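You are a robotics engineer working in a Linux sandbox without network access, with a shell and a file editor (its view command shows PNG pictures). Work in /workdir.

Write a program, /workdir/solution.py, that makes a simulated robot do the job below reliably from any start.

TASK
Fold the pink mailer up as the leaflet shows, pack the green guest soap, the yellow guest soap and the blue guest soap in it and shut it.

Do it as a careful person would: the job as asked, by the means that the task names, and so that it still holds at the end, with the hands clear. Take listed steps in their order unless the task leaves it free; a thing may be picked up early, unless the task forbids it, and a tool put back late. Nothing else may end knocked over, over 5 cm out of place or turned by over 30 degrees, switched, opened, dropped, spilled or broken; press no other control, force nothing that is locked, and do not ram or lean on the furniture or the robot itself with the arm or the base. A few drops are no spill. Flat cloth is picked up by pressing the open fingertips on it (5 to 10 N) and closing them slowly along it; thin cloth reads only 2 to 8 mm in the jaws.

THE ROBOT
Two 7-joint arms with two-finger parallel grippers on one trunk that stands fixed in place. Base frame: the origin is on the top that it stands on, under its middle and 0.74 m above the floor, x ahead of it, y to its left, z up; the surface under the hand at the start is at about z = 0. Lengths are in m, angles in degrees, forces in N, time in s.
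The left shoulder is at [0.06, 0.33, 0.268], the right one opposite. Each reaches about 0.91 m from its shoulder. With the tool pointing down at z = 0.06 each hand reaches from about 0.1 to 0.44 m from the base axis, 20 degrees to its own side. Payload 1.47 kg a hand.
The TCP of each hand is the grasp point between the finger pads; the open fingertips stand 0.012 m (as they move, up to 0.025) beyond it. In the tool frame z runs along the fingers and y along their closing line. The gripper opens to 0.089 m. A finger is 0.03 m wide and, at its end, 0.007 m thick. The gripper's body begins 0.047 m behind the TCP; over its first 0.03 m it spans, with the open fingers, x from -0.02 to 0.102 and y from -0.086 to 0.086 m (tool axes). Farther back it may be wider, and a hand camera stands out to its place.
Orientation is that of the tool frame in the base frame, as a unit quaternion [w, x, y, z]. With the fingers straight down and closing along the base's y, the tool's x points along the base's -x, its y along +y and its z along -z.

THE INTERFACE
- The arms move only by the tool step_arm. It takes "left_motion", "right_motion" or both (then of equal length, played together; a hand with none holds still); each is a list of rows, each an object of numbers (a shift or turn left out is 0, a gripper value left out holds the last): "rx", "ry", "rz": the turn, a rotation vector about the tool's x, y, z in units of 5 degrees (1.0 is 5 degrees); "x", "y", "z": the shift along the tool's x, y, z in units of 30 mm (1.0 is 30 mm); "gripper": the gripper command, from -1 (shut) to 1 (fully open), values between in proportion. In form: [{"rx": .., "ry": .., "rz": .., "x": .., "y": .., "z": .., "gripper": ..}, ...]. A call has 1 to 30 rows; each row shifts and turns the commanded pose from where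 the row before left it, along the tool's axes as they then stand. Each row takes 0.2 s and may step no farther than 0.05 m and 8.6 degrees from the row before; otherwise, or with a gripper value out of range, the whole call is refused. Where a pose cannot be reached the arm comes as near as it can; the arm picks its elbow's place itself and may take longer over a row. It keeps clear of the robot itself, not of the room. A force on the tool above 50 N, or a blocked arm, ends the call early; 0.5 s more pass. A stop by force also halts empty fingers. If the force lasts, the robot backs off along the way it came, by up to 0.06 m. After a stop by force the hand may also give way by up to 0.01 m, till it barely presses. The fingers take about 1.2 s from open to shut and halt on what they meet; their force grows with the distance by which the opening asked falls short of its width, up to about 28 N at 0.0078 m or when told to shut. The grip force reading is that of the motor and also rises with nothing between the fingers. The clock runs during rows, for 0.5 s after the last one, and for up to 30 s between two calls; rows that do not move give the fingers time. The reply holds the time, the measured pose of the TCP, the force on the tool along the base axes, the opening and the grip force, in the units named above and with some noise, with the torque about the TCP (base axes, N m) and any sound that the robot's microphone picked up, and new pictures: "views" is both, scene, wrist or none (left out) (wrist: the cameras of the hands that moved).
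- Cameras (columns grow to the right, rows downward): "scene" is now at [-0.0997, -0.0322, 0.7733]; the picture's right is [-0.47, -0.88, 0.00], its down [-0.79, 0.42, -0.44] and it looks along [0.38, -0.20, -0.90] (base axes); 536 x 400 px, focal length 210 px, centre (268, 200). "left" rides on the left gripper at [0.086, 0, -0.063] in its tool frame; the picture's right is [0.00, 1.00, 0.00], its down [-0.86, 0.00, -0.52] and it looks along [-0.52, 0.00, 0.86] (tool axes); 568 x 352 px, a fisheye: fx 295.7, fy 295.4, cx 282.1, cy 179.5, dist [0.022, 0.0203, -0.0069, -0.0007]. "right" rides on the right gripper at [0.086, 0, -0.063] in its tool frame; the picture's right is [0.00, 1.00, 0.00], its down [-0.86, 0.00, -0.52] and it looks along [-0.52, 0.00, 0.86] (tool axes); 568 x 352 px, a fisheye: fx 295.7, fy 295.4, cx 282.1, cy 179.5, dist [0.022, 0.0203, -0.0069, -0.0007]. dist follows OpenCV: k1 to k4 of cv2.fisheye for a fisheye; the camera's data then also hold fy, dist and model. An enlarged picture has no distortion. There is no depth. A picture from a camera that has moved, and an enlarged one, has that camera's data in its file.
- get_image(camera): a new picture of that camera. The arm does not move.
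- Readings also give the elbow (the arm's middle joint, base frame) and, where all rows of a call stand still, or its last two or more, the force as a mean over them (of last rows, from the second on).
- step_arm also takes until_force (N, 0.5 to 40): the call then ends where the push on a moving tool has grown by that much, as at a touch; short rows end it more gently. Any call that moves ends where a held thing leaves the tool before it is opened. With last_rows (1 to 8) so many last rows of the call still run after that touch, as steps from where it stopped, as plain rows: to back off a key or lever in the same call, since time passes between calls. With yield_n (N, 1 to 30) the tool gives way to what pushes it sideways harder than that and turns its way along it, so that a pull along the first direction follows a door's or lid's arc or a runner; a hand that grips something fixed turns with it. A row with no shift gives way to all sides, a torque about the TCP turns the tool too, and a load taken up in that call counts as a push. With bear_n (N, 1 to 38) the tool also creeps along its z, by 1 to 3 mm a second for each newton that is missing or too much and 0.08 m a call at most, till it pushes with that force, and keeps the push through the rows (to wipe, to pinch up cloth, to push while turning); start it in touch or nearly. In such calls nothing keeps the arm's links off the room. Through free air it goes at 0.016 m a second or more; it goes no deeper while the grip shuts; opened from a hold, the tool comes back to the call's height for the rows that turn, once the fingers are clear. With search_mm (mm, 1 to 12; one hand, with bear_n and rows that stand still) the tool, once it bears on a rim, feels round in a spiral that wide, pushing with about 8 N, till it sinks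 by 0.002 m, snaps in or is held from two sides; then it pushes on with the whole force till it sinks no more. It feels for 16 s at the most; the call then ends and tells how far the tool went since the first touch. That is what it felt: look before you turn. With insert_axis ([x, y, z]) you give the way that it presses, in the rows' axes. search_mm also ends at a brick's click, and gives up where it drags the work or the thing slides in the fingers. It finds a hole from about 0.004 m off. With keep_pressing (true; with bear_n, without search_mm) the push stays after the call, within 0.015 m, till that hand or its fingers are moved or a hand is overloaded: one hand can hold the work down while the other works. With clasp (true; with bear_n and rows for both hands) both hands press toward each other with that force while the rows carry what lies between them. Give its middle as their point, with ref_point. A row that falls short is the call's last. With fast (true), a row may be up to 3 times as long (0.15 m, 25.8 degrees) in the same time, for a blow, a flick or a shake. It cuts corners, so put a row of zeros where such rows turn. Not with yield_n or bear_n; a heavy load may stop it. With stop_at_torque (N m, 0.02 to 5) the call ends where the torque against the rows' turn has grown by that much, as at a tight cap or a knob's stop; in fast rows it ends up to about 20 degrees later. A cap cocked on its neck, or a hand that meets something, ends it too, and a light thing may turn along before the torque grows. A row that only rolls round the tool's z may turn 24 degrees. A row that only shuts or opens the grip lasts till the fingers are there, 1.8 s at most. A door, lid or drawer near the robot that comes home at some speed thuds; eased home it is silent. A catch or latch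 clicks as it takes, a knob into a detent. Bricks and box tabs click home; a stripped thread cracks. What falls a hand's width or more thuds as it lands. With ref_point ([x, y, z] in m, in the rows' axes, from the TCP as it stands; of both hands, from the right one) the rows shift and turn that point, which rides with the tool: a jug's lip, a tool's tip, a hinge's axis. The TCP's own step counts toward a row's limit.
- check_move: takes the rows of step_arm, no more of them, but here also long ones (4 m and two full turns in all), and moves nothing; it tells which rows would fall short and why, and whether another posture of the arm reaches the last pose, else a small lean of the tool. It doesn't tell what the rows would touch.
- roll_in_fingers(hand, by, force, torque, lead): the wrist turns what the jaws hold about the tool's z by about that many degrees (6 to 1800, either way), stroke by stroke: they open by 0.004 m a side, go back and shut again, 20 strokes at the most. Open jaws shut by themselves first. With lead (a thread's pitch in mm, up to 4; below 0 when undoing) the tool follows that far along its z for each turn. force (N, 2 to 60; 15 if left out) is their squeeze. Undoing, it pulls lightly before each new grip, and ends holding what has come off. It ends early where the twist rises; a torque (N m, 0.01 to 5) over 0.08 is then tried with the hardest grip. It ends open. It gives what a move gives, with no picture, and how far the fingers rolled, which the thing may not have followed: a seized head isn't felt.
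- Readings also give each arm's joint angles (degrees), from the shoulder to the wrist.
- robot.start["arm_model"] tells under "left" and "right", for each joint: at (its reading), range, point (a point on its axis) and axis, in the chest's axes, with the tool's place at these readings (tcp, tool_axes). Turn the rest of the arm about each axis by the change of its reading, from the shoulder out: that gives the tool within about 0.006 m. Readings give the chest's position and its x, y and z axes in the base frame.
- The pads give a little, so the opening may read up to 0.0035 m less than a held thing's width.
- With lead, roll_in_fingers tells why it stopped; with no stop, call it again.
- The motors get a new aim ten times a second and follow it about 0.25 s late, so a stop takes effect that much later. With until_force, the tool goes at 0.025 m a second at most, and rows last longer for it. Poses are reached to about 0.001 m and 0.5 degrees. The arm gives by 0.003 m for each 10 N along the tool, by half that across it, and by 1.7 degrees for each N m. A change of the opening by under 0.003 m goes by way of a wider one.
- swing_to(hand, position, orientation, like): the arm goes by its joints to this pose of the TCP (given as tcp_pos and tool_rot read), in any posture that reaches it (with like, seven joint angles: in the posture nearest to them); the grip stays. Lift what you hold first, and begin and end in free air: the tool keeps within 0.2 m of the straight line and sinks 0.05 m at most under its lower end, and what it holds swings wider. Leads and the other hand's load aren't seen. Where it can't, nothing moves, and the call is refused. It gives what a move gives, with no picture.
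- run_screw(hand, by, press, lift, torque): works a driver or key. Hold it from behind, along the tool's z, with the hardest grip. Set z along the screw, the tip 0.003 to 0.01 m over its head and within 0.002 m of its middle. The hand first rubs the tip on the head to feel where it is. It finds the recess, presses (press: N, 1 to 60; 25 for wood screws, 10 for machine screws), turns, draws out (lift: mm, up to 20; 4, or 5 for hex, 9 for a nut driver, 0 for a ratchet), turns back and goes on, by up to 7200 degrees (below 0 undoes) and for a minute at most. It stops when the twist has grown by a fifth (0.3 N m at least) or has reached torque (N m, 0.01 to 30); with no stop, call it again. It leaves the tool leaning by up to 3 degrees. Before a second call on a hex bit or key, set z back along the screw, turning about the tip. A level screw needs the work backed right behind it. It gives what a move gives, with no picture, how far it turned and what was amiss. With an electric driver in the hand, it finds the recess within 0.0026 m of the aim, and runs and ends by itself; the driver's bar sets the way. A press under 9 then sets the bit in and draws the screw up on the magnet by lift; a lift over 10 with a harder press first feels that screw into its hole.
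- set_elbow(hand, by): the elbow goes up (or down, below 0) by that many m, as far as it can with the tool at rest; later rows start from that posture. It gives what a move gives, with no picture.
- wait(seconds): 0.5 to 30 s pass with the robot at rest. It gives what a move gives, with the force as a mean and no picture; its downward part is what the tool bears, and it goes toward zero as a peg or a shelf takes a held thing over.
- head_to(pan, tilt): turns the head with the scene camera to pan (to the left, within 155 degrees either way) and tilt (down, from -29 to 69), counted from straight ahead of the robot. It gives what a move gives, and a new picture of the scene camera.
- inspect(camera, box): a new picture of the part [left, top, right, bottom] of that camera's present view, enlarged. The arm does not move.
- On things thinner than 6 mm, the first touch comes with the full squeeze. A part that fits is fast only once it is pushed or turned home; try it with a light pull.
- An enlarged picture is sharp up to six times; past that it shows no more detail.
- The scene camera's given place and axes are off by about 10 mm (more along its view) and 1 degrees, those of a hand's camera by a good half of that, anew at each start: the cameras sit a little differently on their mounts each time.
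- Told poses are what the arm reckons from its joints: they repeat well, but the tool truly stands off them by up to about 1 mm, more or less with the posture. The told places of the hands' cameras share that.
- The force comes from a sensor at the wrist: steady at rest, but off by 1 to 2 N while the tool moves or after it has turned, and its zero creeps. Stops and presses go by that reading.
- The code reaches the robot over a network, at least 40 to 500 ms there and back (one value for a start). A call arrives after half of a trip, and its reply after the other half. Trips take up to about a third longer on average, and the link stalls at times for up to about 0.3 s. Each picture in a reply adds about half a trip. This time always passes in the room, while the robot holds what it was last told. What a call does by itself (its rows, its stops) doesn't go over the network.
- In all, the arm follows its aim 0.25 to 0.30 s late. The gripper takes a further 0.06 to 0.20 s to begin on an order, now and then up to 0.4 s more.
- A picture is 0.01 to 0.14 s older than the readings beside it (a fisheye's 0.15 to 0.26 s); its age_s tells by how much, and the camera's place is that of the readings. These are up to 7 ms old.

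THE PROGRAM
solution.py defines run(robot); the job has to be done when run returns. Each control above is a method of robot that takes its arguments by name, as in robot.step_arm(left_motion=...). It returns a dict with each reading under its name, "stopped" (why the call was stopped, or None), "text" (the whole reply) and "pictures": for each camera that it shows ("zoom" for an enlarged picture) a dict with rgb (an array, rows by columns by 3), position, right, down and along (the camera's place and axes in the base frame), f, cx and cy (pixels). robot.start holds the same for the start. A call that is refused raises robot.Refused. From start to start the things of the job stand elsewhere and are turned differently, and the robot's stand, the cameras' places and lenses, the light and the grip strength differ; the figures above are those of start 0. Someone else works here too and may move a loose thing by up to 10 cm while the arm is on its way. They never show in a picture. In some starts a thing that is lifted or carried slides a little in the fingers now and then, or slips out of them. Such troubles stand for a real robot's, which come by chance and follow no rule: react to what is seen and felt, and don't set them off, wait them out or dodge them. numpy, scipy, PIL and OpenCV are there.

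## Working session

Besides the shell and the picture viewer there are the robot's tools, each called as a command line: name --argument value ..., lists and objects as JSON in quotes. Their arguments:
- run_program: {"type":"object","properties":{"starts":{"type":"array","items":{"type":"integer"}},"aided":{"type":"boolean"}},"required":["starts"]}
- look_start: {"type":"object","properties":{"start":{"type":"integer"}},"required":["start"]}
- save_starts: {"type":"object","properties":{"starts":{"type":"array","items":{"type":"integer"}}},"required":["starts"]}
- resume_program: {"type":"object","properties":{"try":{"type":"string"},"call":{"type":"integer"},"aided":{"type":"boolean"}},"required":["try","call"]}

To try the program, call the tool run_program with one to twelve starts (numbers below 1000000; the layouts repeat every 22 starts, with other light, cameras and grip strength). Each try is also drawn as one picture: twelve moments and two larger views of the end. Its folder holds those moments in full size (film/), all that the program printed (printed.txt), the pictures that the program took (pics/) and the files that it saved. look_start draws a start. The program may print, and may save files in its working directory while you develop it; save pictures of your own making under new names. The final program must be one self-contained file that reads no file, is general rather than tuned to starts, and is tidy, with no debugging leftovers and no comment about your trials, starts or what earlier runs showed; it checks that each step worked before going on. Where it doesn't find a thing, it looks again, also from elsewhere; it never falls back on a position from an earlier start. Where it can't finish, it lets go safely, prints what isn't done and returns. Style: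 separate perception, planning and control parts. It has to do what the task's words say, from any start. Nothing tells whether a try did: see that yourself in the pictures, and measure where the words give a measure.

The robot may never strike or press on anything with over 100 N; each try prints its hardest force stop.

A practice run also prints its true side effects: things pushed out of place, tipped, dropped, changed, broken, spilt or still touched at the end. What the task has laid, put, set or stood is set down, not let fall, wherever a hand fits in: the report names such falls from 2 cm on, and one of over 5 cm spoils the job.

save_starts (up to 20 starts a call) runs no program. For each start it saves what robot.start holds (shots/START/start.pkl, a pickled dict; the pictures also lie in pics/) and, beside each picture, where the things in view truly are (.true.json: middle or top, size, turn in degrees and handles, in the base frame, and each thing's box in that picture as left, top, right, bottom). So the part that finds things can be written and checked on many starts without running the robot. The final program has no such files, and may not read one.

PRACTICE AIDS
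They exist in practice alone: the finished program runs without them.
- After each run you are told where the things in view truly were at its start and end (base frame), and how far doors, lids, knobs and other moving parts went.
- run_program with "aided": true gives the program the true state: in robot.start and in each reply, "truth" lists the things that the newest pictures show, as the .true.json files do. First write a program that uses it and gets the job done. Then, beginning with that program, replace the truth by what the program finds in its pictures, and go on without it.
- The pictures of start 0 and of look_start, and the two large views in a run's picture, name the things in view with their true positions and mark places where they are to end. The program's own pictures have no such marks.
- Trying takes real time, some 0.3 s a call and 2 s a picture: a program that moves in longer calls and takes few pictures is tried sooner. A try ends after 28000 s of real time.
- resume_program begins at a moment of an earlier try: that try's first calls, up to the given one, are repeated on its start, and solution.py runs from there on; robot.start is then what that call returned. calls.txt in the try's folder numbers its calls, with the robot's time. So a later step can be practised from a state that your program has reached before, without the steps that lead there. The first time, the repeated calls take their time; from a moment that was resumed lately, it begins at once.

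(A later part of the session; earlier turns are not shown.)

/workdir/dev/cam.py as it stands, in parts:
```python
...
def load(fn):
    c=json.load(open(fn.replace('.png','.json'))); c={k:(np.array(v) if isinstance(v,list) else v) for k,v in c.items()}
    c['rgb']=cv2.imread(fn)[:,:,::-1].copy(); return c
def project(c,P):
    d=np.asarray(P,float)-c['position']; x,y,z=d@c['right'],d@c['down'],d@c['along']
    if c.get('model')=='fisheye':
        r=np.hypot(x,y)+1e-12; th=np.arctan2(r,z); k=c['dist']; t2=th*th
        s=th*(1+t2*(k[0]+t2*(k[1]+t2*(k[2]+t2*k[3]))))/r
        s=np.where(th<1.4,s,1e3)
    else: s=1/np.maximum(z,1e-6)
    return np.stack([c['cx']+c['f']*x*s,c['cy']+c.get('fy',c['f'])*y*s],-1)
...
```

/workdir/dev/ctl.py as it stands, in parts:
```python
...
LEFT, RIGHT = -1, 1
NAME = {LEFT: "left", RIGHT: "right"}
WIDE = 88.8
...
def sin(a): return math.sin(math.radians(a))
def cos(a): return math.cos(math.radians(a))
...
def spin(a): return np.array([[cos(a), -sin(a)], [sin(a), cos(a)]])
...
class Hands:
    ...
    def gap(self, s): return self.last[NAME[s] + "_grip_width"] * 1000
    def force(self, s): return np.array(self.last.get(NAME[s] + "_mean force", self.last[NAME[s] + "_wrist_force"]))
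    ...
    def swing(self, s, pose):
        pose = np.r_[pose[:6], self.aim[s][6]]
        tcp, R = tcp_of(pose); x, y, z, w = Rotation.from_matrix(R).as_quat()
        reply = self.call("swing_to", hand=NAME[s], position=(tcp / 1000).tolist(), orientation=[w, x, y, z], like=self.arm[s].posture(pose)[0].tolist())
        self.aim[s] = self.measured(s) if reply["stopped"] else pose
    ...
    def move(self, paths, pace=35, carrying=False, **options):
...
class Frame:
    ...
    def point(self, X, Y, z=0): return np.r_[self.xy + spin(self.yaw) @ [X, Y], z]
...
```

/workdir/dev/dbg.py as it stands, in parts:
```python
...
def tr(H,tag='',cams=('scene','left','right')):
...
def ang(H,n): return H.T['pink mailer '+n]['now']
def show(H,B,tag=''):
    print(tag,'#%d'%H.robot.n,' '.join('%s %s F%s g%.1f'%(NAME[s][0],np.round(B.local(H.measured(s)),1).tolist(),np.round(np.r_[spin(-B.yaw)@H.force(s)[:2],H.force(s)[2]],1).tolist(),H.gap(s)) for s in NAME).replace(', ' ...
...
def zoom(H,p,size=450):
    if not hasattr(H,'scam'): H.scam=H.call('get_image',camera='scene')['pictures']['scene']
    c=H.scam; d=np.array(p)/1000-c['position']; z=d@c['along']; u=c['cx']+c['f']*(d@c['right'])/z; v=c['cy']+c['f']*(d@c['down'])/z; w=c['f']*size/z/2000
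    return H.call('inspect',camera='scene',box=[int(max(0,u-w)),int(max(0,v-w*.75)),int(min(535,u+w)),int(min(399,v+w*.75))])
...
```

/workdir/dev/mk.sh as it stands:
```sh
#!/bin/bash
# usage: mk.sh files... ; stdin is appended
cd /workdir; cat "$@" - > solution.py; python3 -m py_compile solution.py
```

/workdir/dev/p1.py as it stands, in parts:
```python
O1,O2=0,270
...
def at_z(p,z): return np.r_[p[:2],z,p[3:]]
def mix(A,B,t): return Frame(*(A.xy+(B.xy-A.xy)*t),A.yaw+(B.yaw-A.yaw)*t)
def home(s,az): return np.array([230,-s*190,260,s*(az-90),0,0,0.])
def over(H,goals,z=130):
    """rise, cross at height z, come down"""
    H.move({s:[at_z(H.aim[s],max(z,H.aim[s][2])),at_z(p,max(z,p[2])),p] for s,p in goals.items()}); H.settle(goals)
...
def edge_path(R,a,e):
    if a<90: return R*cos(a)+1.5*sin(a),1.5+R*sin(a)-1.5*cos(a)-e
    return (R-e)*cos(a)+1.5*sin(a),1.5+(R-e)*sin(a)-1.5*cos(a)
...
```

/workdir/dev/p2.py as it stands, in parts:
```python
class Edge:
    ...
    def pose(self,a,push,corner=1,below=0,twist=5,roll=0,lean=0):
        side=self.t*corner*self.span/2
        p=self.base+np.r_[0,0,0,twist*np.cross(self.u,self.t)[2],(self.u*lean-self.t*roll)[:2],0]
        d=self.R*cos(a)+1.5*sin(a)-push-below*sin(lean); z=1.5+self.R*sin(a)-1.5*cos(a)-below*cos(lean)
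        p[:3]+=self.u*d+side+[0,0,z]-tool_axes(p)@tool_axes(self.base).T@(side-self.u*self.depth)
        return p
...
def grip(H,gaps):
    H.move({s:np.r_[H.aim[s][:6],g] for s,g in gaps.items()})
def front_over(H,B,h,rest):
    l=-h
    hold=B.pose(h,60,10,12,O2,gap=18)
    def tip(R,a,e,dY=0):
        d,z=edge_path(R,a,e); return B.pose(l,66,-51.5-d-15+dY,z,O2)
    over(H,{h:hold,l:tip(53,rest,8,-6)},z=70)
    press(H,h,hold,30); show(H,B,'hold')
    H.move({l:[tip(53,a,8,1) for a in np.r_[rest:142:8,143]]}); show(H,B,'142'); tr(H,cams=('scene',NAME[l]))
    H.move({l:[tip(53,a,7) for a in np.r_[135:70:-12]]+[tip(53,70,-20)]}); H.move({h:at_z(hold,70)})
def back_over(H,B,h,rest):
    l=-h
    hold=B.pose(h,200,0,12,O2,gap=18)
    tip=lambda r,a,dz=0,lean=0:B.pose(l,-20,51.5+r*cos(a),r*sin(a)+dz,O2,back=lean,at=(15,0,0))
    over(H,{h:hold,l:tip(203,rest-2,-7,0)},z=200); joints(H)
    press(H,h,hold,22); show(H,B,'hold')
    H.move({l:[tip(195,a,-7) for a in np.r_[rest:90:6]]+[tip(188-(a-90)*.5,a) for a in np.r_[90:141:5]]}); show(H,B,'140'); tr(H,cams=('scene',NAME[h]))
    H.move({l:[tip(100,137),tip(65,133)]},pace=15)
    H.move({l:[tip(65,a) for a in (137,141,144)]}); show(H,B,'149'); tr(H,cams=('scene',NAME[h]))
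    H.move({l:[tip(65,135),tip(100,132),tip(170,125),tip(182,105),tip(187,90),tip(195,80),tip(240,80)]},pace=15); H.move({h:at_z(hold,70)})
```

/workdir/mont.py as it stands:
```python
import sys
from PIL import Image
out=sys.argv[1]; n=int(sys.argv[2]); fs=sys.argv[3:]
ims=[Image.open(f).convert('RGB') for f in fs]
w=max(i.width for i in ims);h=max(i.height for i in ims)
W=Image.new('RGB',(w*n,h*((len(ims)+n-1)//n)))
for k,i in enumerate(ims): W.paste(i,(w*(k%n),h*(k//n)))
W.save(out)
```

resume_program --try "038_start16" --call 113 --aided true

```text
start 16: the program ran to its end; ended at 248 s after 28 calls; force stops 1, the hardest at 57 N; side effects: mailer right dust is still touched; picture: runs/039_start16/film.png
truly, at the start (base frame, m): pink mailer middle [0.143, -0.045, 0.002], turned -88.0 degrees; green guest soap middle [0.342, 0.171, 0.01], turned -135.0 degrees; pink mailer inside top [0.147, -0.045, 0.003], turned -88.0 degrees; yellow guest soap middle [0.182, 0.256, 0.01], turned 6.0 degrees; blue guest soap middle [0.217, -0.326, 0.01], turned 120.0 degrees; mailer leaflet middle [0.503, -0.093, 0.133], turned -92.0 degrees; coffee soap bar middle [0.378, 0.33, 0.029], turned -92.0 degrees; pink mailer right lid wing middle [0.303, -0.15, 0.002], turned to 0.0 degrees (shut 90.0, open 0.0); pink mailer left lid wing middle [0.294, 0.072, 0.002], turned to 0.0 degrees (shut 90.0, open 0.0); pink mailer right back ear middle [0.225, -0.164, 0.002], turned to 0.0 degrees (shut 90.0, open 0.0); pink mailer tuck flap middle [0.371, -0.036, 0.002], turned to -0.0 degrees (shut 90.0, open 0.0); pink mailer lid middle [0.298, -0.039, 0.002], turned to -0.0 degrees (shut 90.0, open 0.0); pink mailer back wall middle [0.222, -0.042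, 0.002], turned to -0.0 degrees (shut 90.0, open 0.0); pink mailer left back ear middle [0.215, 0.08, 0.002], turned to 0.0 degrees (shut 90.0, open 0.0); pink mailer right outer wall middle [0.149, -0.175, 0.002], turned to -0.0 degrees (shut 90.0, open 0.0); pink mailer right wall top middle [0.15, -0.205, 0.002], turned to 0.0 degrees (shut 90.0, open 0.0)
truly, at the end (base frame, m): pink mailer middle [0.295, 0.084, 0.002], turned -88.0 degrees; green guest soap middle [0.251, 0.5, 0.01], turned -135.0 degrees; pink mailer inside top [0.299, 0.084, 0.003], turned -88.0 degrees; yellow guest soap middle [0.179, 0.273, 0.01], turned 12.0 degrees; blue guest soap middle [0.217, -0.326, 0.01], turned 120.0 degrees; pink mailer right lid wing middle [0.262, -0.027, 0.018], turned to 15.1 degrees (shut 90.0, open 0.0); pink mailer right front ear middle [0.223, -0.041, 0.002], turned to -0.3 degrees (shut 90.0, open 0.0); pink mailer right outer wall middle [0.299, -0.046, 0.002], turned to 0.2 degrees (shut 90.0, open 0.0); pink mailer right wall top middle [0.3, -0.075, 0.002], turned to -0.2 degrees (shut 90.0, open 0.0); pink mailer tuck flap middle [0.187, 0.081, 0.006], turned to -5.2 degrees (shut 90.0, open 0.0); pink mailer right back ear middle [0.333, -0.037, 0.02], turned to -6.8 degrees (shut 90.0, open 0.0); pink mailer right inner wall middle [0.301, -0.104, 0.002], turned to 0.2 degrees (shut 90.0, open 0.0); pink mailer lid middle [0.258, 0.083, 0.023], turned to 56.0 degrees (shut 90.0, open 0.0); pink mailer front wall middle [0.217, 0.082, 0.002], turned to 1.8 degrees (shut 90.0, open 0.0); pink mailer back wall middle [0.326, 0.085, 0.019], turned to 139.3 degrees (shut 90.0, open 0.0); pink mailer left front ear middle [0.214, 0.204, 0.002],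 turned to 0.1 degrees (shut 90.0, open 0.0)
truly, parts that move: pink mailer right lid wing turns from 90 (shut) to 0 (open) degrees: 0 at the start, 0 to 15.3 on the way, 15.1 at the end; pink mailer left lid wing turns from 90 (shut) to 0 (open) degrees: 0 at the start, -0.5 to 0 on the way, -0.5 at the end; pink mailer right back ear turns from 90 (shut) to 0 (open) degrees: 0 at the start, -7.9 to 0 on the way, -6.8 at the end; pink mailer tuck flap turns from 90 (shut) to 0 (open) degrees: -0 at the start, -10.3 to 1.4 on the way, -5.2 at the end; pink mailer lid turns from 90 (shut) to 0 (open) degrees: -0 at the start, -0 to 58.6 on the way, 56 at the end; pink mailer back wall turns from 90 (shut) to 0 (open) degrees: -0 at the start, -0 to 140.7 on the way, 139.3 at the end; pink mailer left back ear turns from 90 (shut) to 0 (open) degrees: 0 at the start, 0 to 0 on the way, 0 at the end; pink mailer right outer wall turns from 90 (shut) to 0 (open) degrees: -0 at the start, -0 to 0.3 on the way, 0.2 at the end
   T  #3 ([0.232, 0.028, 0.002], -91.0, 0) BW=35 FW=23 L=7
   J [41, 14, -2, 114, 0, 52, -142] [93, -39, -67, 172, -59, 43, -97]
hold #10 l [20.1,225.7,118.6] F[0.3,-0.2,-0.5] g0.0 r [199.8,-0.4,2.2] F[3.9,-6.1,22.6] g18.9
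140 #11 l [20.2,-58.7,105.4] F[0.3,-0.2,0.6] g0.0 r [199.7,-0.2,2.2] F[3.8,-5.4,22.2] g18.9
   T  #13 ([0.232, 0.028, 0.002], -91.0, 0) BW=131 FW=23 L=14
149 #15 l [20.1,16.5,42.1] F[-1.3,4.7,6.9] g0.0 r [199.7,-0.1,2.2] F[4.0,-5.1,22.1] g18.9
   T  #17 ([0.231, 0.028, 0.002], -90.0, 0) BW=141 FW=23 L=13 RBE=-8
   T  #22 ([0.231, 0.028, 0.002], -90.0, 0) BW=78 FW=23 L=8
  #27 stopped in row 3 (right hand): the force on the tool passed its limit at 57 N (the readings are from after the stop); the commanded pose is now the measured one
TROUBLE stopped in row 3 (right hand): the force on the tool passed its limit at 57 N (the readings are from after the stop); the commanded pose is now the measured one [196, 330, 312, 214, 136]
   J [62, -21, 22, 174, 18, 26, -114] [137, 4, -77, 153, 8, 26, -126]
```

```bash
cd /workdir && tail -8 runs/039_start16/calls.txt | cut -c1-250; ls runs/039_start16/film; python3 mont.py pics/m1.png 3 $(ls runs/039_start16/film/* | tail -3)
```

```text
134 235.4 s get_image
135 235.9 s get_image
136 237.9 s step_arm
137 241.3 s step_arm
138 242.4 s step_arm
139 243.5 s step_arm
140 244.7 s step_arm
141 247.7 s head_to
00_157s.png
01_166s.png
02_176s.png
03_187s.png
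04_196s.png
05_208s.png
06_222s.png
07_222s.png
08_227s.png
09_235s.png
10_248s.png
11_248s.png
```

View /workdir/pics/m1.png

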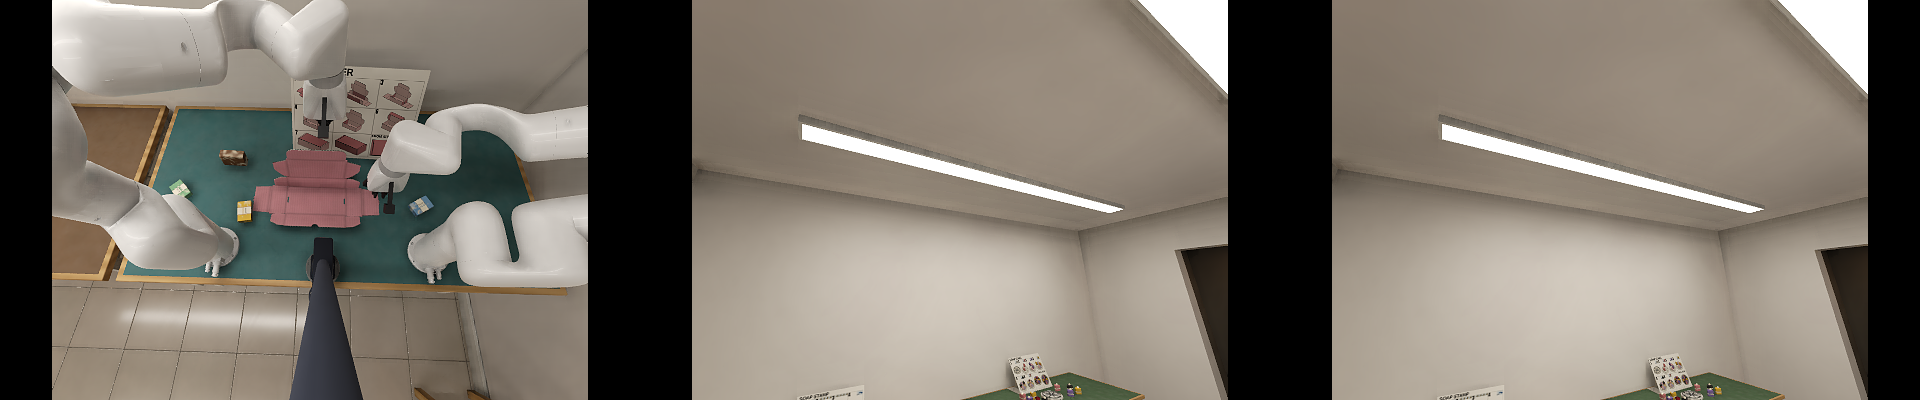

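```bash
cd /workdir && python3 - <<'EOF'
s=open('dev/p2.py').read()
s=s.replace("l:tip(53,rest,8,-6)},z=70)","l:tip(53,rest,8,-6)},z=220)").replace("hold=B.pose(h,60,10,12,O2,gap=18)","hold=B.pose(h,60,-2,12,O2,gap=18)")
s+='''
def reset(H,s,az=O2):
    H.move({s:at_z(H.aim[s],240)}); H.swing(s,home(s,az))
def carry_tuck(H,s,B,L,back,lid):
    Y=51.5+53*cos(back)+125*cos(back+lid); z=53*sin(back)+125*sin(back+lid)
    g=lambda F,dz,gap:F.pose(s,0,Y,z+dz,180,back=90-back-lid,gap=gap)
    over(H,{s:g(B,0,40)},z=240); grip(H,{s:0}); print('gap',H.gap(s))
    H.move({s:[g(B,2,0),g(L,2,0),g(L,0,0)]},pace=6); grip(H,{s:30}); H.move({s:g(L,60,30)})
'''
open('dev/p2.py','w').write(s)
EOF
sed -i 's/np.array(\[230,-s\*190,260/np.array([260,-s*170,260/' dev/p1.py
dev/mk.sh dev/ctl.py dev/dbg.py dev/p1.py dev/p2.py <<'EOF'
def main(H):
    B=tr(H); fw=ang(H,'front wall')
    reset(H,RIGHT)
    carry_tuck(H,LEFT,B,Frame(250,0,-90),ang(H,'back wall'),ang(H,'lid')); H.move({LEFT:home(LEFT,O2)}); B=tr(H)
    front_over(H,B,RIGHT,fw)
    H.move({s:[at_z(H.aim[s],230),home(s,O2)] for s in NAME}); tr(H); zoom(H,B.point(0,0,50))
EOF
```

```text
(no output)
```

resume_program --try "039_start16" --call 135 --aided true

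```text
start 16: the program ran to its end; ended at 287 s after 33 calls; force stops 0; side effects: none; picture: runs/040_start16/film.png
truly, at the start (base frame, m): pink mailer middle [0.143, -0.045, 0.002], turned -88.0 degrees; green guest soap middle [0.342, 0.171, 0.01], turned -135.0 degrees; pink mailer inside top [0.147, -0.045, 0.003], turned -88.0 degrees; yellow guest soap middle [0.182, 0.256, 0.01], turned 6.0 degrees; blue guest soap middle [0.217, -0.326, 0.01], turned 120.0 degrees; mailer leaflet middle [0.503, -0.093, 0.133], turned -92.0 degrees; coffee soap bar middle [0.378, 0.33, 0.029], turned -92.0 degrees; pink mailer right lid wing middle [0.303, -0.15, 0.002], turned to 0.0 degrees (shut 90.0, open 0.0); pink mailer left lid wing middle [0.294, 0.072, 0.002], turned to 0.0 degrees (shut 90.0, open 0.0); pink mailer right back ear middle [0.225, -0.164, 0.002], turned to 0.0 degrees (shut 90.0, open 0.0); pink mailer tuck flap middle [0.371, -0.036, 0.002], turned to -0.0 degrees (shut 90.0, open 0.0); pink mailer lid middle [0.298, -0.039, 0.002], turned to -0.0 degrees (shut 90.0, open 0.0); pink mailer back wall middle [0.222, -0.042, 0.002], turned to -0.0 degrees (shut 90.0, open 0.0); pink mailer left back ear middle [0.215, 0.08, 0.002], turned to 0.0 degrees (shut 90.0, open 0.0); pink mailer right outer wall middle [0.149, -0.175, 0.002], turned to -0.0 degrees (shut 90.0, open 0.0); pink mailer right wall top middle [0.15, -0.205, 0.002], turned to 0.0 degrees (shut 90.0, open 0.0)
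truly, at the end (base frame, m): pink mailer middle [0.252, 0.001, 0.002], turned -93.0 degrees; green guest soap middle [0.251, 0.5, 0.01], turned -135.0 degrees; pink mailer inside top [0.256, 0.001, 0.003], turned -93.0 degrees; yellow guest soap middle [0.18, 0.265, 0.01], turned 9.0 degrees; blue guest soap middle [0.217, -0.326, 0.01], turned 120.0 degrees; pink mailer right lid wing middle [0.316, -0.113, 0.103], turned to 0.0 degrees (shut 90.0, open 0.0); pink mailer left lid wing middle [0.326, 0.109, 0.103], turned to -0.5 degrees (shut 90.0, open 0.0); pink mailer tuck flap middle [0.328, -0.002, 0.175], turned to 0.6 degrees (shut 90.0, open 0.0); pink mailer lid middle [0.321, -0.002, 0.103], turned to 7.7 degrees (shut 90.0, open 0.0); pink mailer right back ear middle [0.304, -0.123, 0.026], turned to -1.2 degrees (shut 90.0, open 0.0); pink mailer left back ear middle [0.315, 0.121, 0.026], turned to -1.2 degrees (shut 90.0, open 0.0); pink mailer left wall top middle [0.259, 0.161, 0.002], turned to 0.0 degrees (shut 90.0, open 0.0); pink mailer left inner wall middle [0.26, 0.19, 0.002], turned to -0.0 degrees (shut 90.0, open 0.0); pink mailer right wall top middle [0.245, -0.159, 0.002], turned to -0.2 degrees (shut 90.0, open 0.0); pink mailer right inner wall middle [0.244, -0.187, 0.002], turned to 0.2 degrees (shut 90.0, open 0.0); pink mailer left outer wall middle [0.258, 0.131, 0.002], turned to 0.2 degrees (shut 90.0, open 0.0)
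truly, parts that move: pink mailer right lid wing turns from 90 (shut) to 0 (open) degrees: 0 at the start, 0 to 0 on the way, 0 at the end; pink mailer left lid wing turns from 90 (shut) to 0 (open) degrees: 0 at the start, -0.5 to 0 on the way, -0.5 at the end; pink mailer right back ear turns from 90 (shut) to 0 (open) degrees: 0 at the start, -7.9 to 0 on the way, -1.2 at the end; pink mailer tuck flap turns from 90 (shut) to 0 (open) degrees: -0 at the start, -0 to 1.4 on the way, 0.6 at the end; pink mailer lid turns from 90 (shut) to 0 (open) degrees: -0 at the start, -0 to 14.3 on the way, 7.7 at the end; pink mailer back wall turns from 90 (shut) to 0 (open) degrees: -0 at the start, -0 to 140.7 on the way, 76.6 at the end; pink mailer left back ear turns from 90 (shut) to 0 (open) degrees: 0 at the start, -1.2 to 0 on the way, -1.2 at the end; pink mailer right outer wall turns from 90 (shut) to 0 (open) degrees: -0 at the start, -0 to 0.2 on the way, 0.1 at the end
   T  #3 ([0.231, 0.028, 0.002], -90.0, 0) BW=78 FW=23 L=8
gap 2.7
   T  #16 ([0.247, -0.001, 0.002], -90.0, 0) L=8
hold #21 l [-65.8,-121.9,13.0] F[0.7,-0.5,-0.2] g0.0 r [58.5,-2.1,1.7] F[8.0,-6.9,30.8] g20.1
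142 #22 l [-65.8,-29.9,29.4] F[0.8,-0.1,-0.1] g0.0 r [56.6,0.4,1.9] F[4.2,-1.8,27.0] g18.9
   T  #24 ([0.253, 0.002, 0.002], -93.0, 0) BW=77 FW=23
  #26 stopped in row 3 (right hand): the held thing left the tool; the commanded pose is now the measured one
   T  #31 ([0.252, 0.001, 0.002], -93.0, 0) L=8
```

```bash
cd /workdir
cat >> dev/p2.py <<'EOF'
def press(H,s,pose,force,brace=(0,0)):
    zero=H.force(s)
    H.move({s:[at_z(pose,z) for z in (8,6,5,4,3,2,1,-0.5,-2)]})
    felt=H.force(s)-zero; felt*=force/max(felt[2],8); k=force/max(H.force(s)[2]-zero[2],8)
    H.move({s:at_z(pose,max(-14,2.3-4.3*k))+np.r_[(felt[:2]+brace)/2.3,0,0,0,0,0]},pace=2)
    felt=H.force(s)-zero
    H.move({s:H.aim[s]+np.r_[(felt[:2]+brace)/2.3,max(-14.5-H.aim[s][2],(felt[2]-force)/3),0,0,0,0]},pace=2)
def release(H,s,pose,z=70):
    H.move({s:[at_z(pose,2),at_z(pose,6)]},pace=4); H.move({s:at_z(pose,z)})
def front_over(H,B,h,rest):
    l=-h
    hold=B.pose(h,38,-2,12,O2,gap=WIDE)
    def tip(R,a,e,dY=0):
        d,z=edge_path(R,a,e); return B.pose(l,76,-51.5-d-15+dY,z,O2)
    over(H,{h:hold,l:tip(53,rest,18,-6)},z=220)
    press(H,h,hold,30,spin(B.yaw)@[0,-5]); show(H,B,'hold'); tr(H,cams=('scene',NAME[l]))
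    for aa in (np.r_[rest:50:4],np.r_[50:91:8],np.r_[98:142:8,143]):
        H.move({l:[tip(53,a,np.interp(a,[60,90],[18,8]),2) for a in aa]}); show(H,B,'142'); tr(H,cams=('scene',NAME[l]))
    H.move({l:[tip(53,a,7) for a in np.r_[135:70:-12]]+[tip(53,70,-20)]}); release(H,h,hold)
EOF
dev/mk.sh dev/ctl.py dev/dbg.py dev/p1.py dev/p2.py <<'EOF'
def main(H):
    B=tr(H)
    front_over(H,B,RIGHT,23); tr(H)
    H.move({s:[at_z(H.aim[s],230),home(s,O2)] for s in NAME}); tr(H); zoom(H,B.point(0,0,50))
EOF
```

```text
(no output)
```

resume_program --try "040_start16" --call 151 --aided true

```text
start 16: the program ran to its end; ended at 295 s after 30 calls; force stops 0; side effects: none; picture: runs/041_start16/film.png
truly, at the start (base frame, m): pink mailer middle [0.143, -0.045, 0.002], turned -88.0 degrees; green guest soap middle [0.342, 0.171, 0.01], turned -135.0 degrees; pink mailer inside top [0.147, -0.045, 0.003], turned -88.0 degrees; yellow guest soap middle [0.182, 0.256, 0.01], turned 6.0 degrees; blue guest soap middle [0.217, -0.326, 0.01], turned 120.0 degrees; mailer leaflet middle [0.503, -0.093, 0.133], turned -92.0 degrees; coffee soap bar middle [0.378, 0.33, 0.029], turned -92.0 degrees; pink mailer right lid wing middle [0.303, -0.15, 0.002], turned to 0.0 degrees (shut 90.0, open 0.0); pink mailer left lid wing middle [0.294, 0.072, 0.002], turned to 0.0 degrees (shut 90.0, open 0.0); pink mailer right back ear middle [0.225, -0.164, 0.002], turned to 0.0 degrees (shut 90.0, open 0.0); pink mailer tuck flap middle [0.371, -0.036, 0.002], turned to -0.0 degrees (shut 90.0, open 0.0); pink mailer lid middle [0.298, -0.039, 0.002], turned to -0.0 degrees (shut 90.0, open 0.0); pink mailer back wall middle [0.222, -0.042, 0.002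], turned to -0.0 degrees (shut 90.0, open 0.0); pink mailer left back ear middle [0.215, 0.08, 0.002], turned to 0.0 degrees (shut 90.0, open 0.0); pink mailer right outer wall middle [0.149, -0.175, 0.002], turned to -0.0 degrees (shut 90.0, open 0.0); pink mailer right wall top middle [0.15, -0.205, 0.002], turned to 0.0 degrees (shut 90.0, open 0.0)
truly, at the end (base frame, m): pink mailer middle [0.249, -0.001, 0.002], turned -92.0 degrees; green guest soap middle [0.251, 0.5, 0.01], turned -135.0 degrees; pink mailer inside top [0.253, -0.001, 0.003], turned -92.0 degrees; yellow guest soap middle [0.18, 0.265, 0.01], turned 9.0 degrees; blue guest soap middle [0.217, -0.326, 0.01], turned 120.0 degrees; pink mailer right lid wing middle [0.313, -0.113, 0.104], turned to 0.0 degrees (shut 90.0, open 0.0); pink mailer left lid wing middle [0.319, 0.109, 0.104], turned to -0.5 degrees (shut 90.0, open 0.0); pink mailer tuck flap middle [0.322, -0.003, 0.176], turned to 0.6 degrees (shut 90.0, open 0.0); pink mailer lid middle [0.316, -0.002, 0.103], turned to 7.7 degrees (shut 90.0, open 0.0); pink mailer right back ear middle [0.303, -0.124, 0.026], turned to -1.2 degrees (shut 90.0, open 0.0); pink mailer left back ear middle [0.31, 0.12, 0.026], turned to -1.2 degrees (shut 90.0, open 0.0); pink mailer left front ear middle [0.193, 0.123, 0.025], turned to 0.1 degrees (shut 90.0, open 0.0); pink mailer right front ear middle [0.186, -0.121, 0.025], turned to 0.3 degrees (shut 90.0, open 0.0); pink mailer right wall top middle [0.245, -0.16, 0.002], turned to -0.2 degrees (shut 90.0, open 0.0); pink mailer left wall top middle [0.254, 0.159, 0.002], turned to -0.0 degrees (shut 90.0, open 0.0); pink mailer right inner wall middle [0.244, -0.189, 0.002], turned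 to 0.2 degrees (shut 90.0, open 0.0)
truly, parts that move: pink mailer right lid wing turns from 90 (shut) to 0 (open) degrees: 0 at the start, 0 to 0 on the way, 0 at the end; pink mailer left lid wing turns from 90 (shut) to 0 (open) degrees: 0 at the start, -0.5 to 0 on the way, -0.5 at the end; pink mailer right back ear turns from 90 (shut) to 0 (open) degrees: 0 at the start, -1.2 to 0 on the way, -1.2 at the end; pink mailer tuck flap turns from 90 (shut) to 0 (open) degrees: -0 at the start, -0 to 1.3 on the way, 0.6 at the end; pink mailer lid turns from 90 (shut) to 0 (open) degrees: -0 at the start, -0 to 8.2 on the way, 7.7 at the end; pink mailer back wall turns from 90 (shut) to 0 (open) degrees: -0 at the start, -0 to 78.5 on the way, 77.7 at the end; pink mailer left back ear turns from 90 (shut) to 0 (open) degrees: 0 at the start, -1.2 to 0 on the way, -1.2 at the end; pink mailer right outer wall turns from 90 (shut) to 0 (open) degrees: -0 at the start, -0 to 0.1 on the way, 0.1 at the end
   T  #3 ([0.247, -0.001, 0.002], -90.0, 0) L=8
hold #7 l [-76.2,-121.6,3.1] F[0.6,-0.4,-0.1] g0.0 r [37.9,-1.9,1.5] F[2.9,4.2,26.5] g89.7
   T  #9 ([0.247, 0.0, 0.002], -90.0, 0) BW=78 FW=23 L=8
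142 #10 l [-76.8,-103.2,21.2] F[-0.8,-6.7,0.2] g0.0 r [37.7,-1.9,1.7] F[2.8,4.5,26.0] g89.7
   T  #12 ([0.248, 0.0, 0.002], -90.0, 0) BW=78 FW=46 L=8
142 #13 l [-77.5,-67.4,45.8] F[0.5,-4.3,-2.2] g0.0 r [37.7,-1.8,1.7] F[2.7,4.6,26.1] g89.7
   T  #15 ([0.248, 0.0, 0.002], -91.0, 0) BW=78 FW=90 L=8
142 #16 l [-76.6,-33.9,37.1] F[-6.4,-19.7,22.7] g0.0 r [38.1,-1.0,1.5] F[3.5,8.3,25.6] g89.7
   T  #18 ([0.25, -0.001, 0.002], -92.0, 0) BW=78 FW=130 L=8
   T  #24 ([0.249, -0.001, 0.002], -92.0, 0) BW=78 FW=70 L=8
   T  #28 ([0.249, -0.001, 0.002], -92.0, 0) L=8
```

```bash
cd /workdir && python3 - <<'EOF'
s=open('dev/p2.py').read()
i=s.index('def front_over'); j=s.index('def back_over'); s=s[:i]+s[j:]
s=s.replace("hold=B.pose(h,38,-2,12,O2,gap=WIDE)","hold=B.pose(h,38,9,12,O2,gap=WIDE)")
s=s.replace('''    press(H,h,hold,30,spin(B.yaw)@[0,-5]); show(H,B,'hold'); tr(H,cams=('scene',NAME[l]))
    for aa in (np.r_[rest:50:4],np.r_[50:91:8],np.r_[98:142:8,143]):''','''    press(H,h,hold,30,spin(B.yaw)@[0,-5])
    for aa in (np.r_[rest:136:6,138],[142],[146]):''')
s+='''
def ear_point(side,wall,ear,r,v,off=0):
    """side -1 front, +1 back; r out from ear hinge, v up along wall, off: outward from ear mid-plane"""
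    x=100+r*cos(ear)+off*sin(ear); n=r*sin(ear)-off*cos(ear)
    return np.array([x,side*(51.5+v*cos(wall)-n*sin(wall)),1.5+v*sin(wall)+n*cos(wall)])
'''
open('dev/p2.py','w').write(s)
EOF
dev/mk.sh dev/ctl.py dev/dbg.py dev/p1.py dev/p2.py <<'EOF'
def main(H):
    B=tr(H)
    front_over(H,B,RIGHT,23); tr(H)
    H.move({s:[at_z(H.aim[s],230),home(s,O2)] for s in NAME}); tr(H); zoom(H,B.point(0,0,50))
EOF
```

```text
(no output)
```

resume_program --try "040_start16" --call 151 --aided true

```text
start 16: the program ran to its end; ended at 294 s after 28 calls; force stops 0; side effects: none; picture: runs/042_start16/film.png
truly, at the start (base frame, m): pink mailer middle [0.143, -0.045, 0.002], turned -88.0 degrees; green guest soap middle [0.342, 0.171, 0.01], turned -135.0 degrees; pink mailer inside top [0.147, -0.045, 0.003], turned -88.0 degrees; yellow guest soap middle [0.182, 0.256, 0.01], turned 6.0 degrees; blue guest soap middle [0.217, -0.326, 0.01], turned 120.0 degrees; mailer leaflet middle [0.503, -0.093, 0.133], turned -92.0 degrees; coffee soap bar middle [0.378, 0.33, 0.029], turned -92.0 degrees; pink mailer right lid wing middle [0.303, -0.15, 0.002], turned to 0.0 degrees (shut 90.0, open 0.0); pink mailer left lid wing middle [0.294, 0.072, 0.002], turned to 0.0 degrees (shut 90.0, open 0.0); pink mailer right back ear middle [0.225, -0.164, 0.002], turned to 0.0 degrees (shut 90.0, open 0.0); pink mailer tuck flap middle [0.371, -0.036, 0.002], turned to -0.0 degrees (shut 90.0, open 0.0); pink mailer lid middle [0.298, -0.039, 0.002], turned to -0.0 degrees (shut 90.0, open 0.0); pink mailer back wall middle [0.222, -0.042, 0.002], turned to -0.0 degrees (shut 90.0, open 0.0); pink mailer left back ear middle [0.215, 0.08, 0.002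], turned to 0.0 degrees (shut 90.0, open 0.0); pink mailer right outer wall middle [0.149, -0.175, 0.002], turned to -0.0 degrees (shut 90.0, open 0.0); pink mailer right wall top middle [0.15, -0.205, 0.002], turned to 0.0 degrees (shut 90.0, open 0.0)
truly, at the end (base frame, m): pink mailer middle [0.248, 0.0, 0.002], turned -90.0 degrees; green guest soap middle [0.251, 0.5, 0.01], turned -135.0 degrees; pink mailer inside top [0.252, 0.0, 0.003], turned -90.0 degrees; yellow guest soap middle [0.18, 0.265, 0.01], turned 9.0 degrees; blue guest soap middle [0.217, -0.326, 0.01], turned 120.0 degrees; pink mailer right lid wing middle [0.313, -0.112, 0.104], turned to 0.0 degrees (shut 90.0, open 0.0); pink mailer left lid wing middle [0.315, 0.11, 0.104], turned to -0.5 degrees (shut 90.0, open 0.0); pink mailer tuck flap middle [0.319, -0.001, 0.176], turned to 0.6 degrees (shut 90.0, open 0.0); pink mailer lid middle [0.314, -0.001, 0.103], turned to 7.7 degrees (shut 90.0, open 0.0); pink mailer right back ear middle [0.304, -0.123, 0.026], turned to -1.2 degrees (shut 90.0, open 0.0); pink mailer left back ear middle [0.306, 0.121, 0.026], turned to -1.2 degrees (shut 90.0, open 0.0); pink mailer left front ear middle [0.192, 0.122, 0.026], turned to -2.8 degrees (shut 90.0, open 0.0); pink mailer right front ear middle [0.19, -0.122, 0.026], turned to -2.8 degrees (shut 90.0, open 0.0); pink mailer left wall top middle [0.249, 0.159, 0.002], turned to -0.0 degrees (shut 90.0, open 0.0); pink mailer right wall top middle [0.246, -0.16, 0.002], turned to -0.2 degrees (shut 90.0, open 0.0); pink mailer left inner wall middle [0.249, 0.188, 0.002], turned to -0.0 degrees (shut 90.0, open 0.0)
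truly, parts that move: pink mailer right lid wing turns from 90 (shut) to 0 (open) degrees: 0 at the start, 0 to 0 on the way, 0 at the end; pink mailer left lid wing turns from 90 (shut) to 0 (open) degrees: 0 at the start, -0.5 to 0 on the way, -0.5 at the end; pink mailer right back ear turns from 90 (shut) to 0 (open) degrees: 0 at the start, -1.2 to 0 on the way, -1.2 at the end; pink mailer tuck flap turns from 90 (shut) to 0 (open) degrees: -0 at the start, -0 to 0.7 on the way, 0.6 at the end; pink mailer lid turns from 90 (shut) to 0 (open) degrees: -0 at the start, -0 to 7.7 on the way, 7.7 at the end; pink mailer back wall turns from 90 (shut) to 0 (open) degrees: -0 at the start, -0 to 78 on the way, 77.9 at the end; pink mailer left back ear turns from 90 (shut) to 0 (open) degrees: 0 at the start, -1.2 to 0 on the way, -1.2 at the end; pink mailer right outer wall turns from 90 (shut) to 0 (open) degrees: -0 at the start, -0 to 0.1 on the way, 0.1 at the end
   T  #3 ([0.247, -0.001, 0.002], -90.0, 0) L=8
142 #8 l [-76.4,-33.9,33.7] F[-0.6,-7.2,2.6] g0.0 r [38.7,9.7,1.7] F[2.5,4.3,27.3] g89.1
   T  #10 ([0.248, 0.0, 0.002], -91.0, 0) BW=78 FW=137 L=8 LFE=-4 RFE=-4
142 #11 l [-76.7,-32.1,32.1] F[-1.4,-7.0,4.6] g0.0 r [38.7,9.7,1.7] F[2.8,3.8,27.7] g89.1
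   T  #13 ([0.248, 0.0, 0.002], -91.0, 0) BW=78 FW=139 L=8 LFE=-10 RFE=-10
142 #14 l [-76.5,-30.6,30.0] F[-2.3,-7.8,6.4] g0.0 r [38.7,9.7,1.7] F[2.9,4.0,27.5] g89.1
   T  #16 ([0.248, 0.0, 0.002], -91.0, 0) BW=78 FW=142 L=8 LFE=-16 RFE=-16
   T  #22 ([0.248, 0.0, 0.002], -90.0, 0) BW=78 FW=81 L=8 LFE=-3 RFE=-3
   T  #26 ([0.248, 0.0, 0.002], -90.0, 0) L=8 LFE=-3 RFE=-3
```

```bash
cd /workdir
python3 - <<'EOF'
import json,numpy as np,glob
D={}
for fn in glob.glob('shots/*/pics/000_scene.true.json'):
    T=json.load(open(fn)); T=T if isinstance(T,list) else T.get('things',T)
    T={t['name']:t for t in T}
    for n,t in T.items(): D.setdefault(n,t)
for n,t in D.items():
    if 'left' not in n: print(n,{k:v for k,v in t.items() if k not in('name','box','centre','yaw','tilt','pivot','now','shut','open')})
EOF
ls runs/003_start8/pics runs/004_start8/pics runs/005_start17/pics | tr '\n' ' '
```

```text
pink mailer {'size': [0.206, 0.103, 0.003], 'foot_top_z': [0.0, 0.003]}
green guest soap {'size': [0.07, 0.045, 0.02], 'foot_top_z': [0.0, 0.02]}
pink mailer inside {'top': [0.142, 0.171, 0.003], 'size': [0.162, 0.076]}
yellow guest soap {'size': [0.07, 0.045, 0.02], 'foot_top_z': [0.0, 0.02]}
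blue guest soap {'size': [0.07, 0.045, 0.02], 'foot_top_z': [0.0, 0.02]}
pink mailer front wall {'moves': 'turns', 'axis': [0.04, -1.0, 0.0], 'shut_open': [90.0, 0.0]}
pink mailer right front ear {'handles': [[0.213, 0.313, 0.002]], 'moves': 'turns', 'axis': [1.0, 0.04, 0.0], 'shut_open': [90.0, 0.0]}
pink mailer right inner wall {'handles': [[0.137, 0.378, 0.002]], 'moves': 'turns', 'axis': [1.0, 0.04, 0.0], 'shut_open': [90.0, 0.0]}
pink mailer back wall {'moves': 'turns', 'axis': [-0.04, 1.0, 0.0], 'shut_open': [90.0, 0.0]}
mailer leaflet {'size': [0.42, 0.193, 0.265], 'foot_top_z': [0.0, 0.265]}
pink mailer tuck flap {'handles': [[0.365, 0.035, 0.002]], 'moves': 'turns', 'axis': [-0.11, -0.99, 0.0], 'shut_open': [90.0, 0.0]}
pink mailer lid {'moves': 'turns', 'axis': [-0.11, -0.99, 0.0], 'shut_open': [90.0, 0.0]}
coffee soap bar {'size': [0.085, 0.029, 0.057], 'foot_top_z': [0.0, 0.057]}
pink mailer right lid wing {'handles': [[0.276, -0.084, 0.002]], 'moves': 'turns', 'axis': [-0.99, 0.11, 0.0], 'shut_open': [90.0, 0.0]}
pink mailer right back ear {'handles': [[0.182, -0.086, 0.002]], 'moves': 'turns', 'axis': [-0.99, 0.11, 0.0], 'shut_open': [90.0, 0.0]}
pink mailer right outer wall {'moves': 'turns', 'axis': [0.95, -0.32, 0.0], 'shut_open': [90.0, 0.0]}
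pink mailer right wall top {'moves': 'turns', 'axis': [0.95, -0.32, 0.0], 'shut_open': [90.0, 0.0]}
runs/003_start8/pics: 000_left.json 000_left.png 000_right.json 000_right.png 000_scene.json 000_scene.png 003_scene.json 003_scene.png 004_zoom.json 004_zoom.png 005_zoom.json 005_zoom.png 006_zoom.json 006_zoom.png 007_zoom.json 007_zoom.png 008_zoom.json 008_zoom.png 009_zoom.json 009_zoom.png  runs/004_start8/pics: 000_left.json 000_left.png 000_right.json 000_right.png 000_scene.json 000_scene.png 001_scene.json 001_scene.png 002_zoom.json 002_zoom.png 003_zoom.json 003_zoom.png 004_zoom.json 004_zoom.png 005_zoom.json 005_zoom.png 006_zoom.json 006_zoom.png 007_zoom.json 007_zoom.png  runs/005_start17/pics: 000_left.json 000_left.png 000_right.json 000_right.png 000_scene.json 000_scene.png 005_left.json 005_left.png 006_left.json 006_left.png 009_right.json 009_right.png 011_left.json 011_left.png 012_zoom.json 012_zoom.png 015_zoom.json 015_zoom.png 019_zoom.json 019_zoom.png 022_left.json 022_left.png 023_zoom.json 023_zoom.png 
```

```bash
cd /workdir && python3 mont.py pics/m1.png 4 runs/003_start8/pics/00[4-9]_zoom.png runs/004_start8/pics/007_zoom.png runs/042_start16/pics/*zoom.png; cat runs/004_start8/pics/007_zoom.json; cat runs/004_start8/pics/001_scene.json
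```

```text
{"position": [-0.1015, 0.0002, 0.7662], "right": [0.0033, -1.0, 0.0], "down": [-0.9432, -0.0031, -0.3321], "along": [0.3321, 0.0011, -0.9432], "f": 1213.4, "cx": 166.8, "cy": 179.2, "age_s": 0.122}{"position": [-0.1015, 0.0001, 0.7662], "right": [0.0033, -1.0, 0.0], "down": [-0.9432, -0.0031, -0.3321], "along": [0.3321, 0.0011, -0.9432], "f": 203.8, "cx": 268.0, "cy": 200.0, "age_s": 0.114}
```

View /workdir/pics/m1.png

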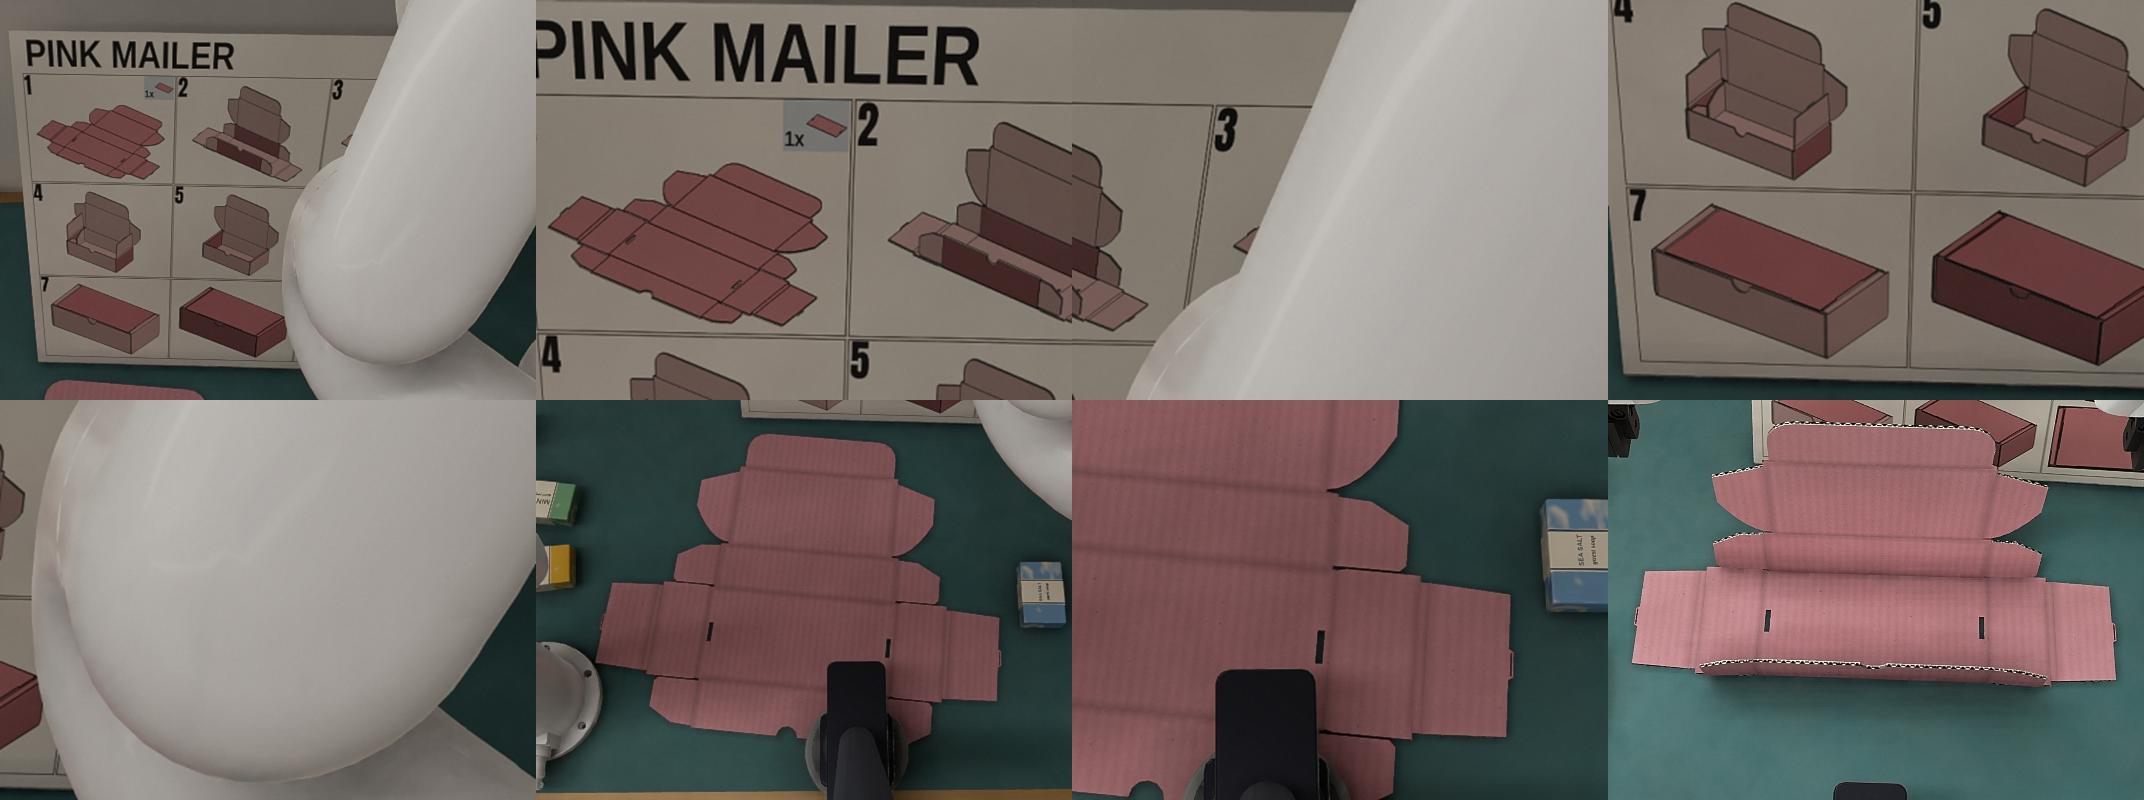

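```bash
cd /workdir && cat > dev/model.py <<'EOF'
# Panels of the right half and the middle of the flat blank: parent, a point of the crease, the way from the crease
# to the free edge, and the outline. X runs along the box, Y toward the lid.
def mirrored(half): return half + [(-x, y) for x, y in half[::-1]]
def doubled(half): return half + [(x, -y) for x, y in half[::-1]]
EAR = [(100, 54.5), (147, 55), (147, 88.5), (123, 102.5), (100, 102.5)]
PANELS = {
    "bottom": (None, (0, 0), (0, 1), mirrored([(103.2, -51.5), (103.2, 51.5)])),
    "front": ("bottom", (0, -51.5), (0, -1), mirrored([(100, -51.5), (100, -104.5), (11, -104.5), (8, -97), (3, -94)])),
    "back": ("bottom", (0, 51.5), (0, 1), mirrored([(100, 51.5), (100, 104.5)])),
    "lid": ("back", (0, 104.5), (0, 1), mirrored([(92, 104.5), (92, 204.3)])),
    "tuck": ("lid", (0, 204.3), (0, 1), mirrored([(89, 204.3), (88, 232), (86, 240), (80, 247), (70, 250)])),
}
for side in NAME:
    for name, (parent, crease, outline) in {
        "front ear": ("front", 100, [(x, -y) for x, y in EAR]),
        "back ear": ("back", 100, EAR),
        "wing": ("lid", 92, [(92, 107), (103, 110), (114, 118), (126, 131), (135.7, 148), (135.7, 182), (108, 194), (92, 196)]),
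        "outer": ("bottom", 103.2, doubled([(103.2, 53), (156.2, 53)])),
        "top": (("outer", side), 156.2, doubled([(156.2, 53), (163.2, 53)])),
        "inner": (("top", side), 163.2, doubled([(163.2, 48.5), (214.2, 47), (214.2, 10), (217, 8.5)])),
    }.items():
        PANELS[name, side] = (parent, (side * crease, 0), (side, 0), [(side * x, y) for x, y in outline])
EOF
cat > /tmp/rect.py <<'EOF'
exec(open('dev/ctl.py').read()); exec(open('dev/model.py').read())
import sys; sys.path.insert(0,'dev'); from cam import *
from scipy.optimize import least_squares
from scipy.ndimage import map_coordinates, distance_transform_edt as edt
c=load('runs/003_start8/pics/009_zoom.png')
T={t['name']:t for t in json.load(open('shots/8/pics/000_scene.true.json'))}; m=T['pink mailer']; B=Frame(m['centre'][0]*1000,m['centre'][1]*1000,m['yaw'])
S=3.;W,Hh=1400,1150; toim=lambda p:np.c_[700+S*np.array(p)[:,0],790-S*np.array(p)[:,1]]
M=np.zeros((Hh,W),np.uint8)
for p in PANELS.values(): cv2.fillPoly(M,[np.int32(toim(p[3])*8)],1,shift=3)
cn=max(cv2.findContours(cv2.morphologyEx(M,cv2.MORPH_CLOSE,np.ones((15,15))),0,1)[0],key=len)[::5,0]; P=np.c_[(cn[:,0]-700)/S,(790-cn[:,1])/S]
P=P[~((P[:,1]<-100)&(P[:,0]>15)&(P[:,0]<125))]
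rgb=c['rgb'].astype(float); pk=rgb[...,0]>1.15*rgb[...,1]+4; sd=edt(~pk)-edt(pk); sd-=np.sign(sd)*.5
q=np.float32([[-200,-100],[200,-100],[100,250],[-100,250]]); u0=project(c,np.array([B.point(*a,3) for a in q])/1000)
Hm=lambda x:cv2.getPerspectiveTransform(q,np.float32(u0+x.reshape(4,2)))
def res(x): u=cv2.perspectiveTransform(P[None],Hm(x))[0]; return map_coordinates(sd,u.T[::-1],order=1,mode='nearest')
x=np.ones(8)*.1
for sc in (5,1): x=least_squares(res,x,loss='cauchy',f_scale=sc,jac=lambda x:np.array([(res(x+e*.05)-res(x-e*.05))/.1 for e in np.eye(8)]).T).x
print(x,np.median(abs(res(x))))
A=np.array([[1/S,0,-700/S],[0,-1/S,790/S],[0,0,1]])
im=cv2.warpPerspective(np.clip(rgb*1.7,0,255).astype(np.uint8),Hm(x)@A,(W,Hh),flags=cv2.INTER_CUBIC|cv2.WARP_INVERSE_MAP)
for p in PANELS.values():
    for v in toim(p[3]): cv2.circle(im,(int(round(v[0])),int(round(v[1]))),2,(255,255,0),-1)
cv2.imwrite('pics/m1.png',im[:,:,::-1])
EOF
python3 /tmp/rect.py
```

```text
Traceback (most recent call last):
  File "/tmp/rect.py", line 6, in <module>
    T={t['name']:t for t in json.load(open('shots/8/pics/000_scene.true.json'))}; m=T['pink mailer']; B=Frame(m['centre'][0]*1000,m['centre'][1]*1000,m['yaw'])
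       ~^^^^^^^^
TypeError: string indices must be integers, not 'str'
```

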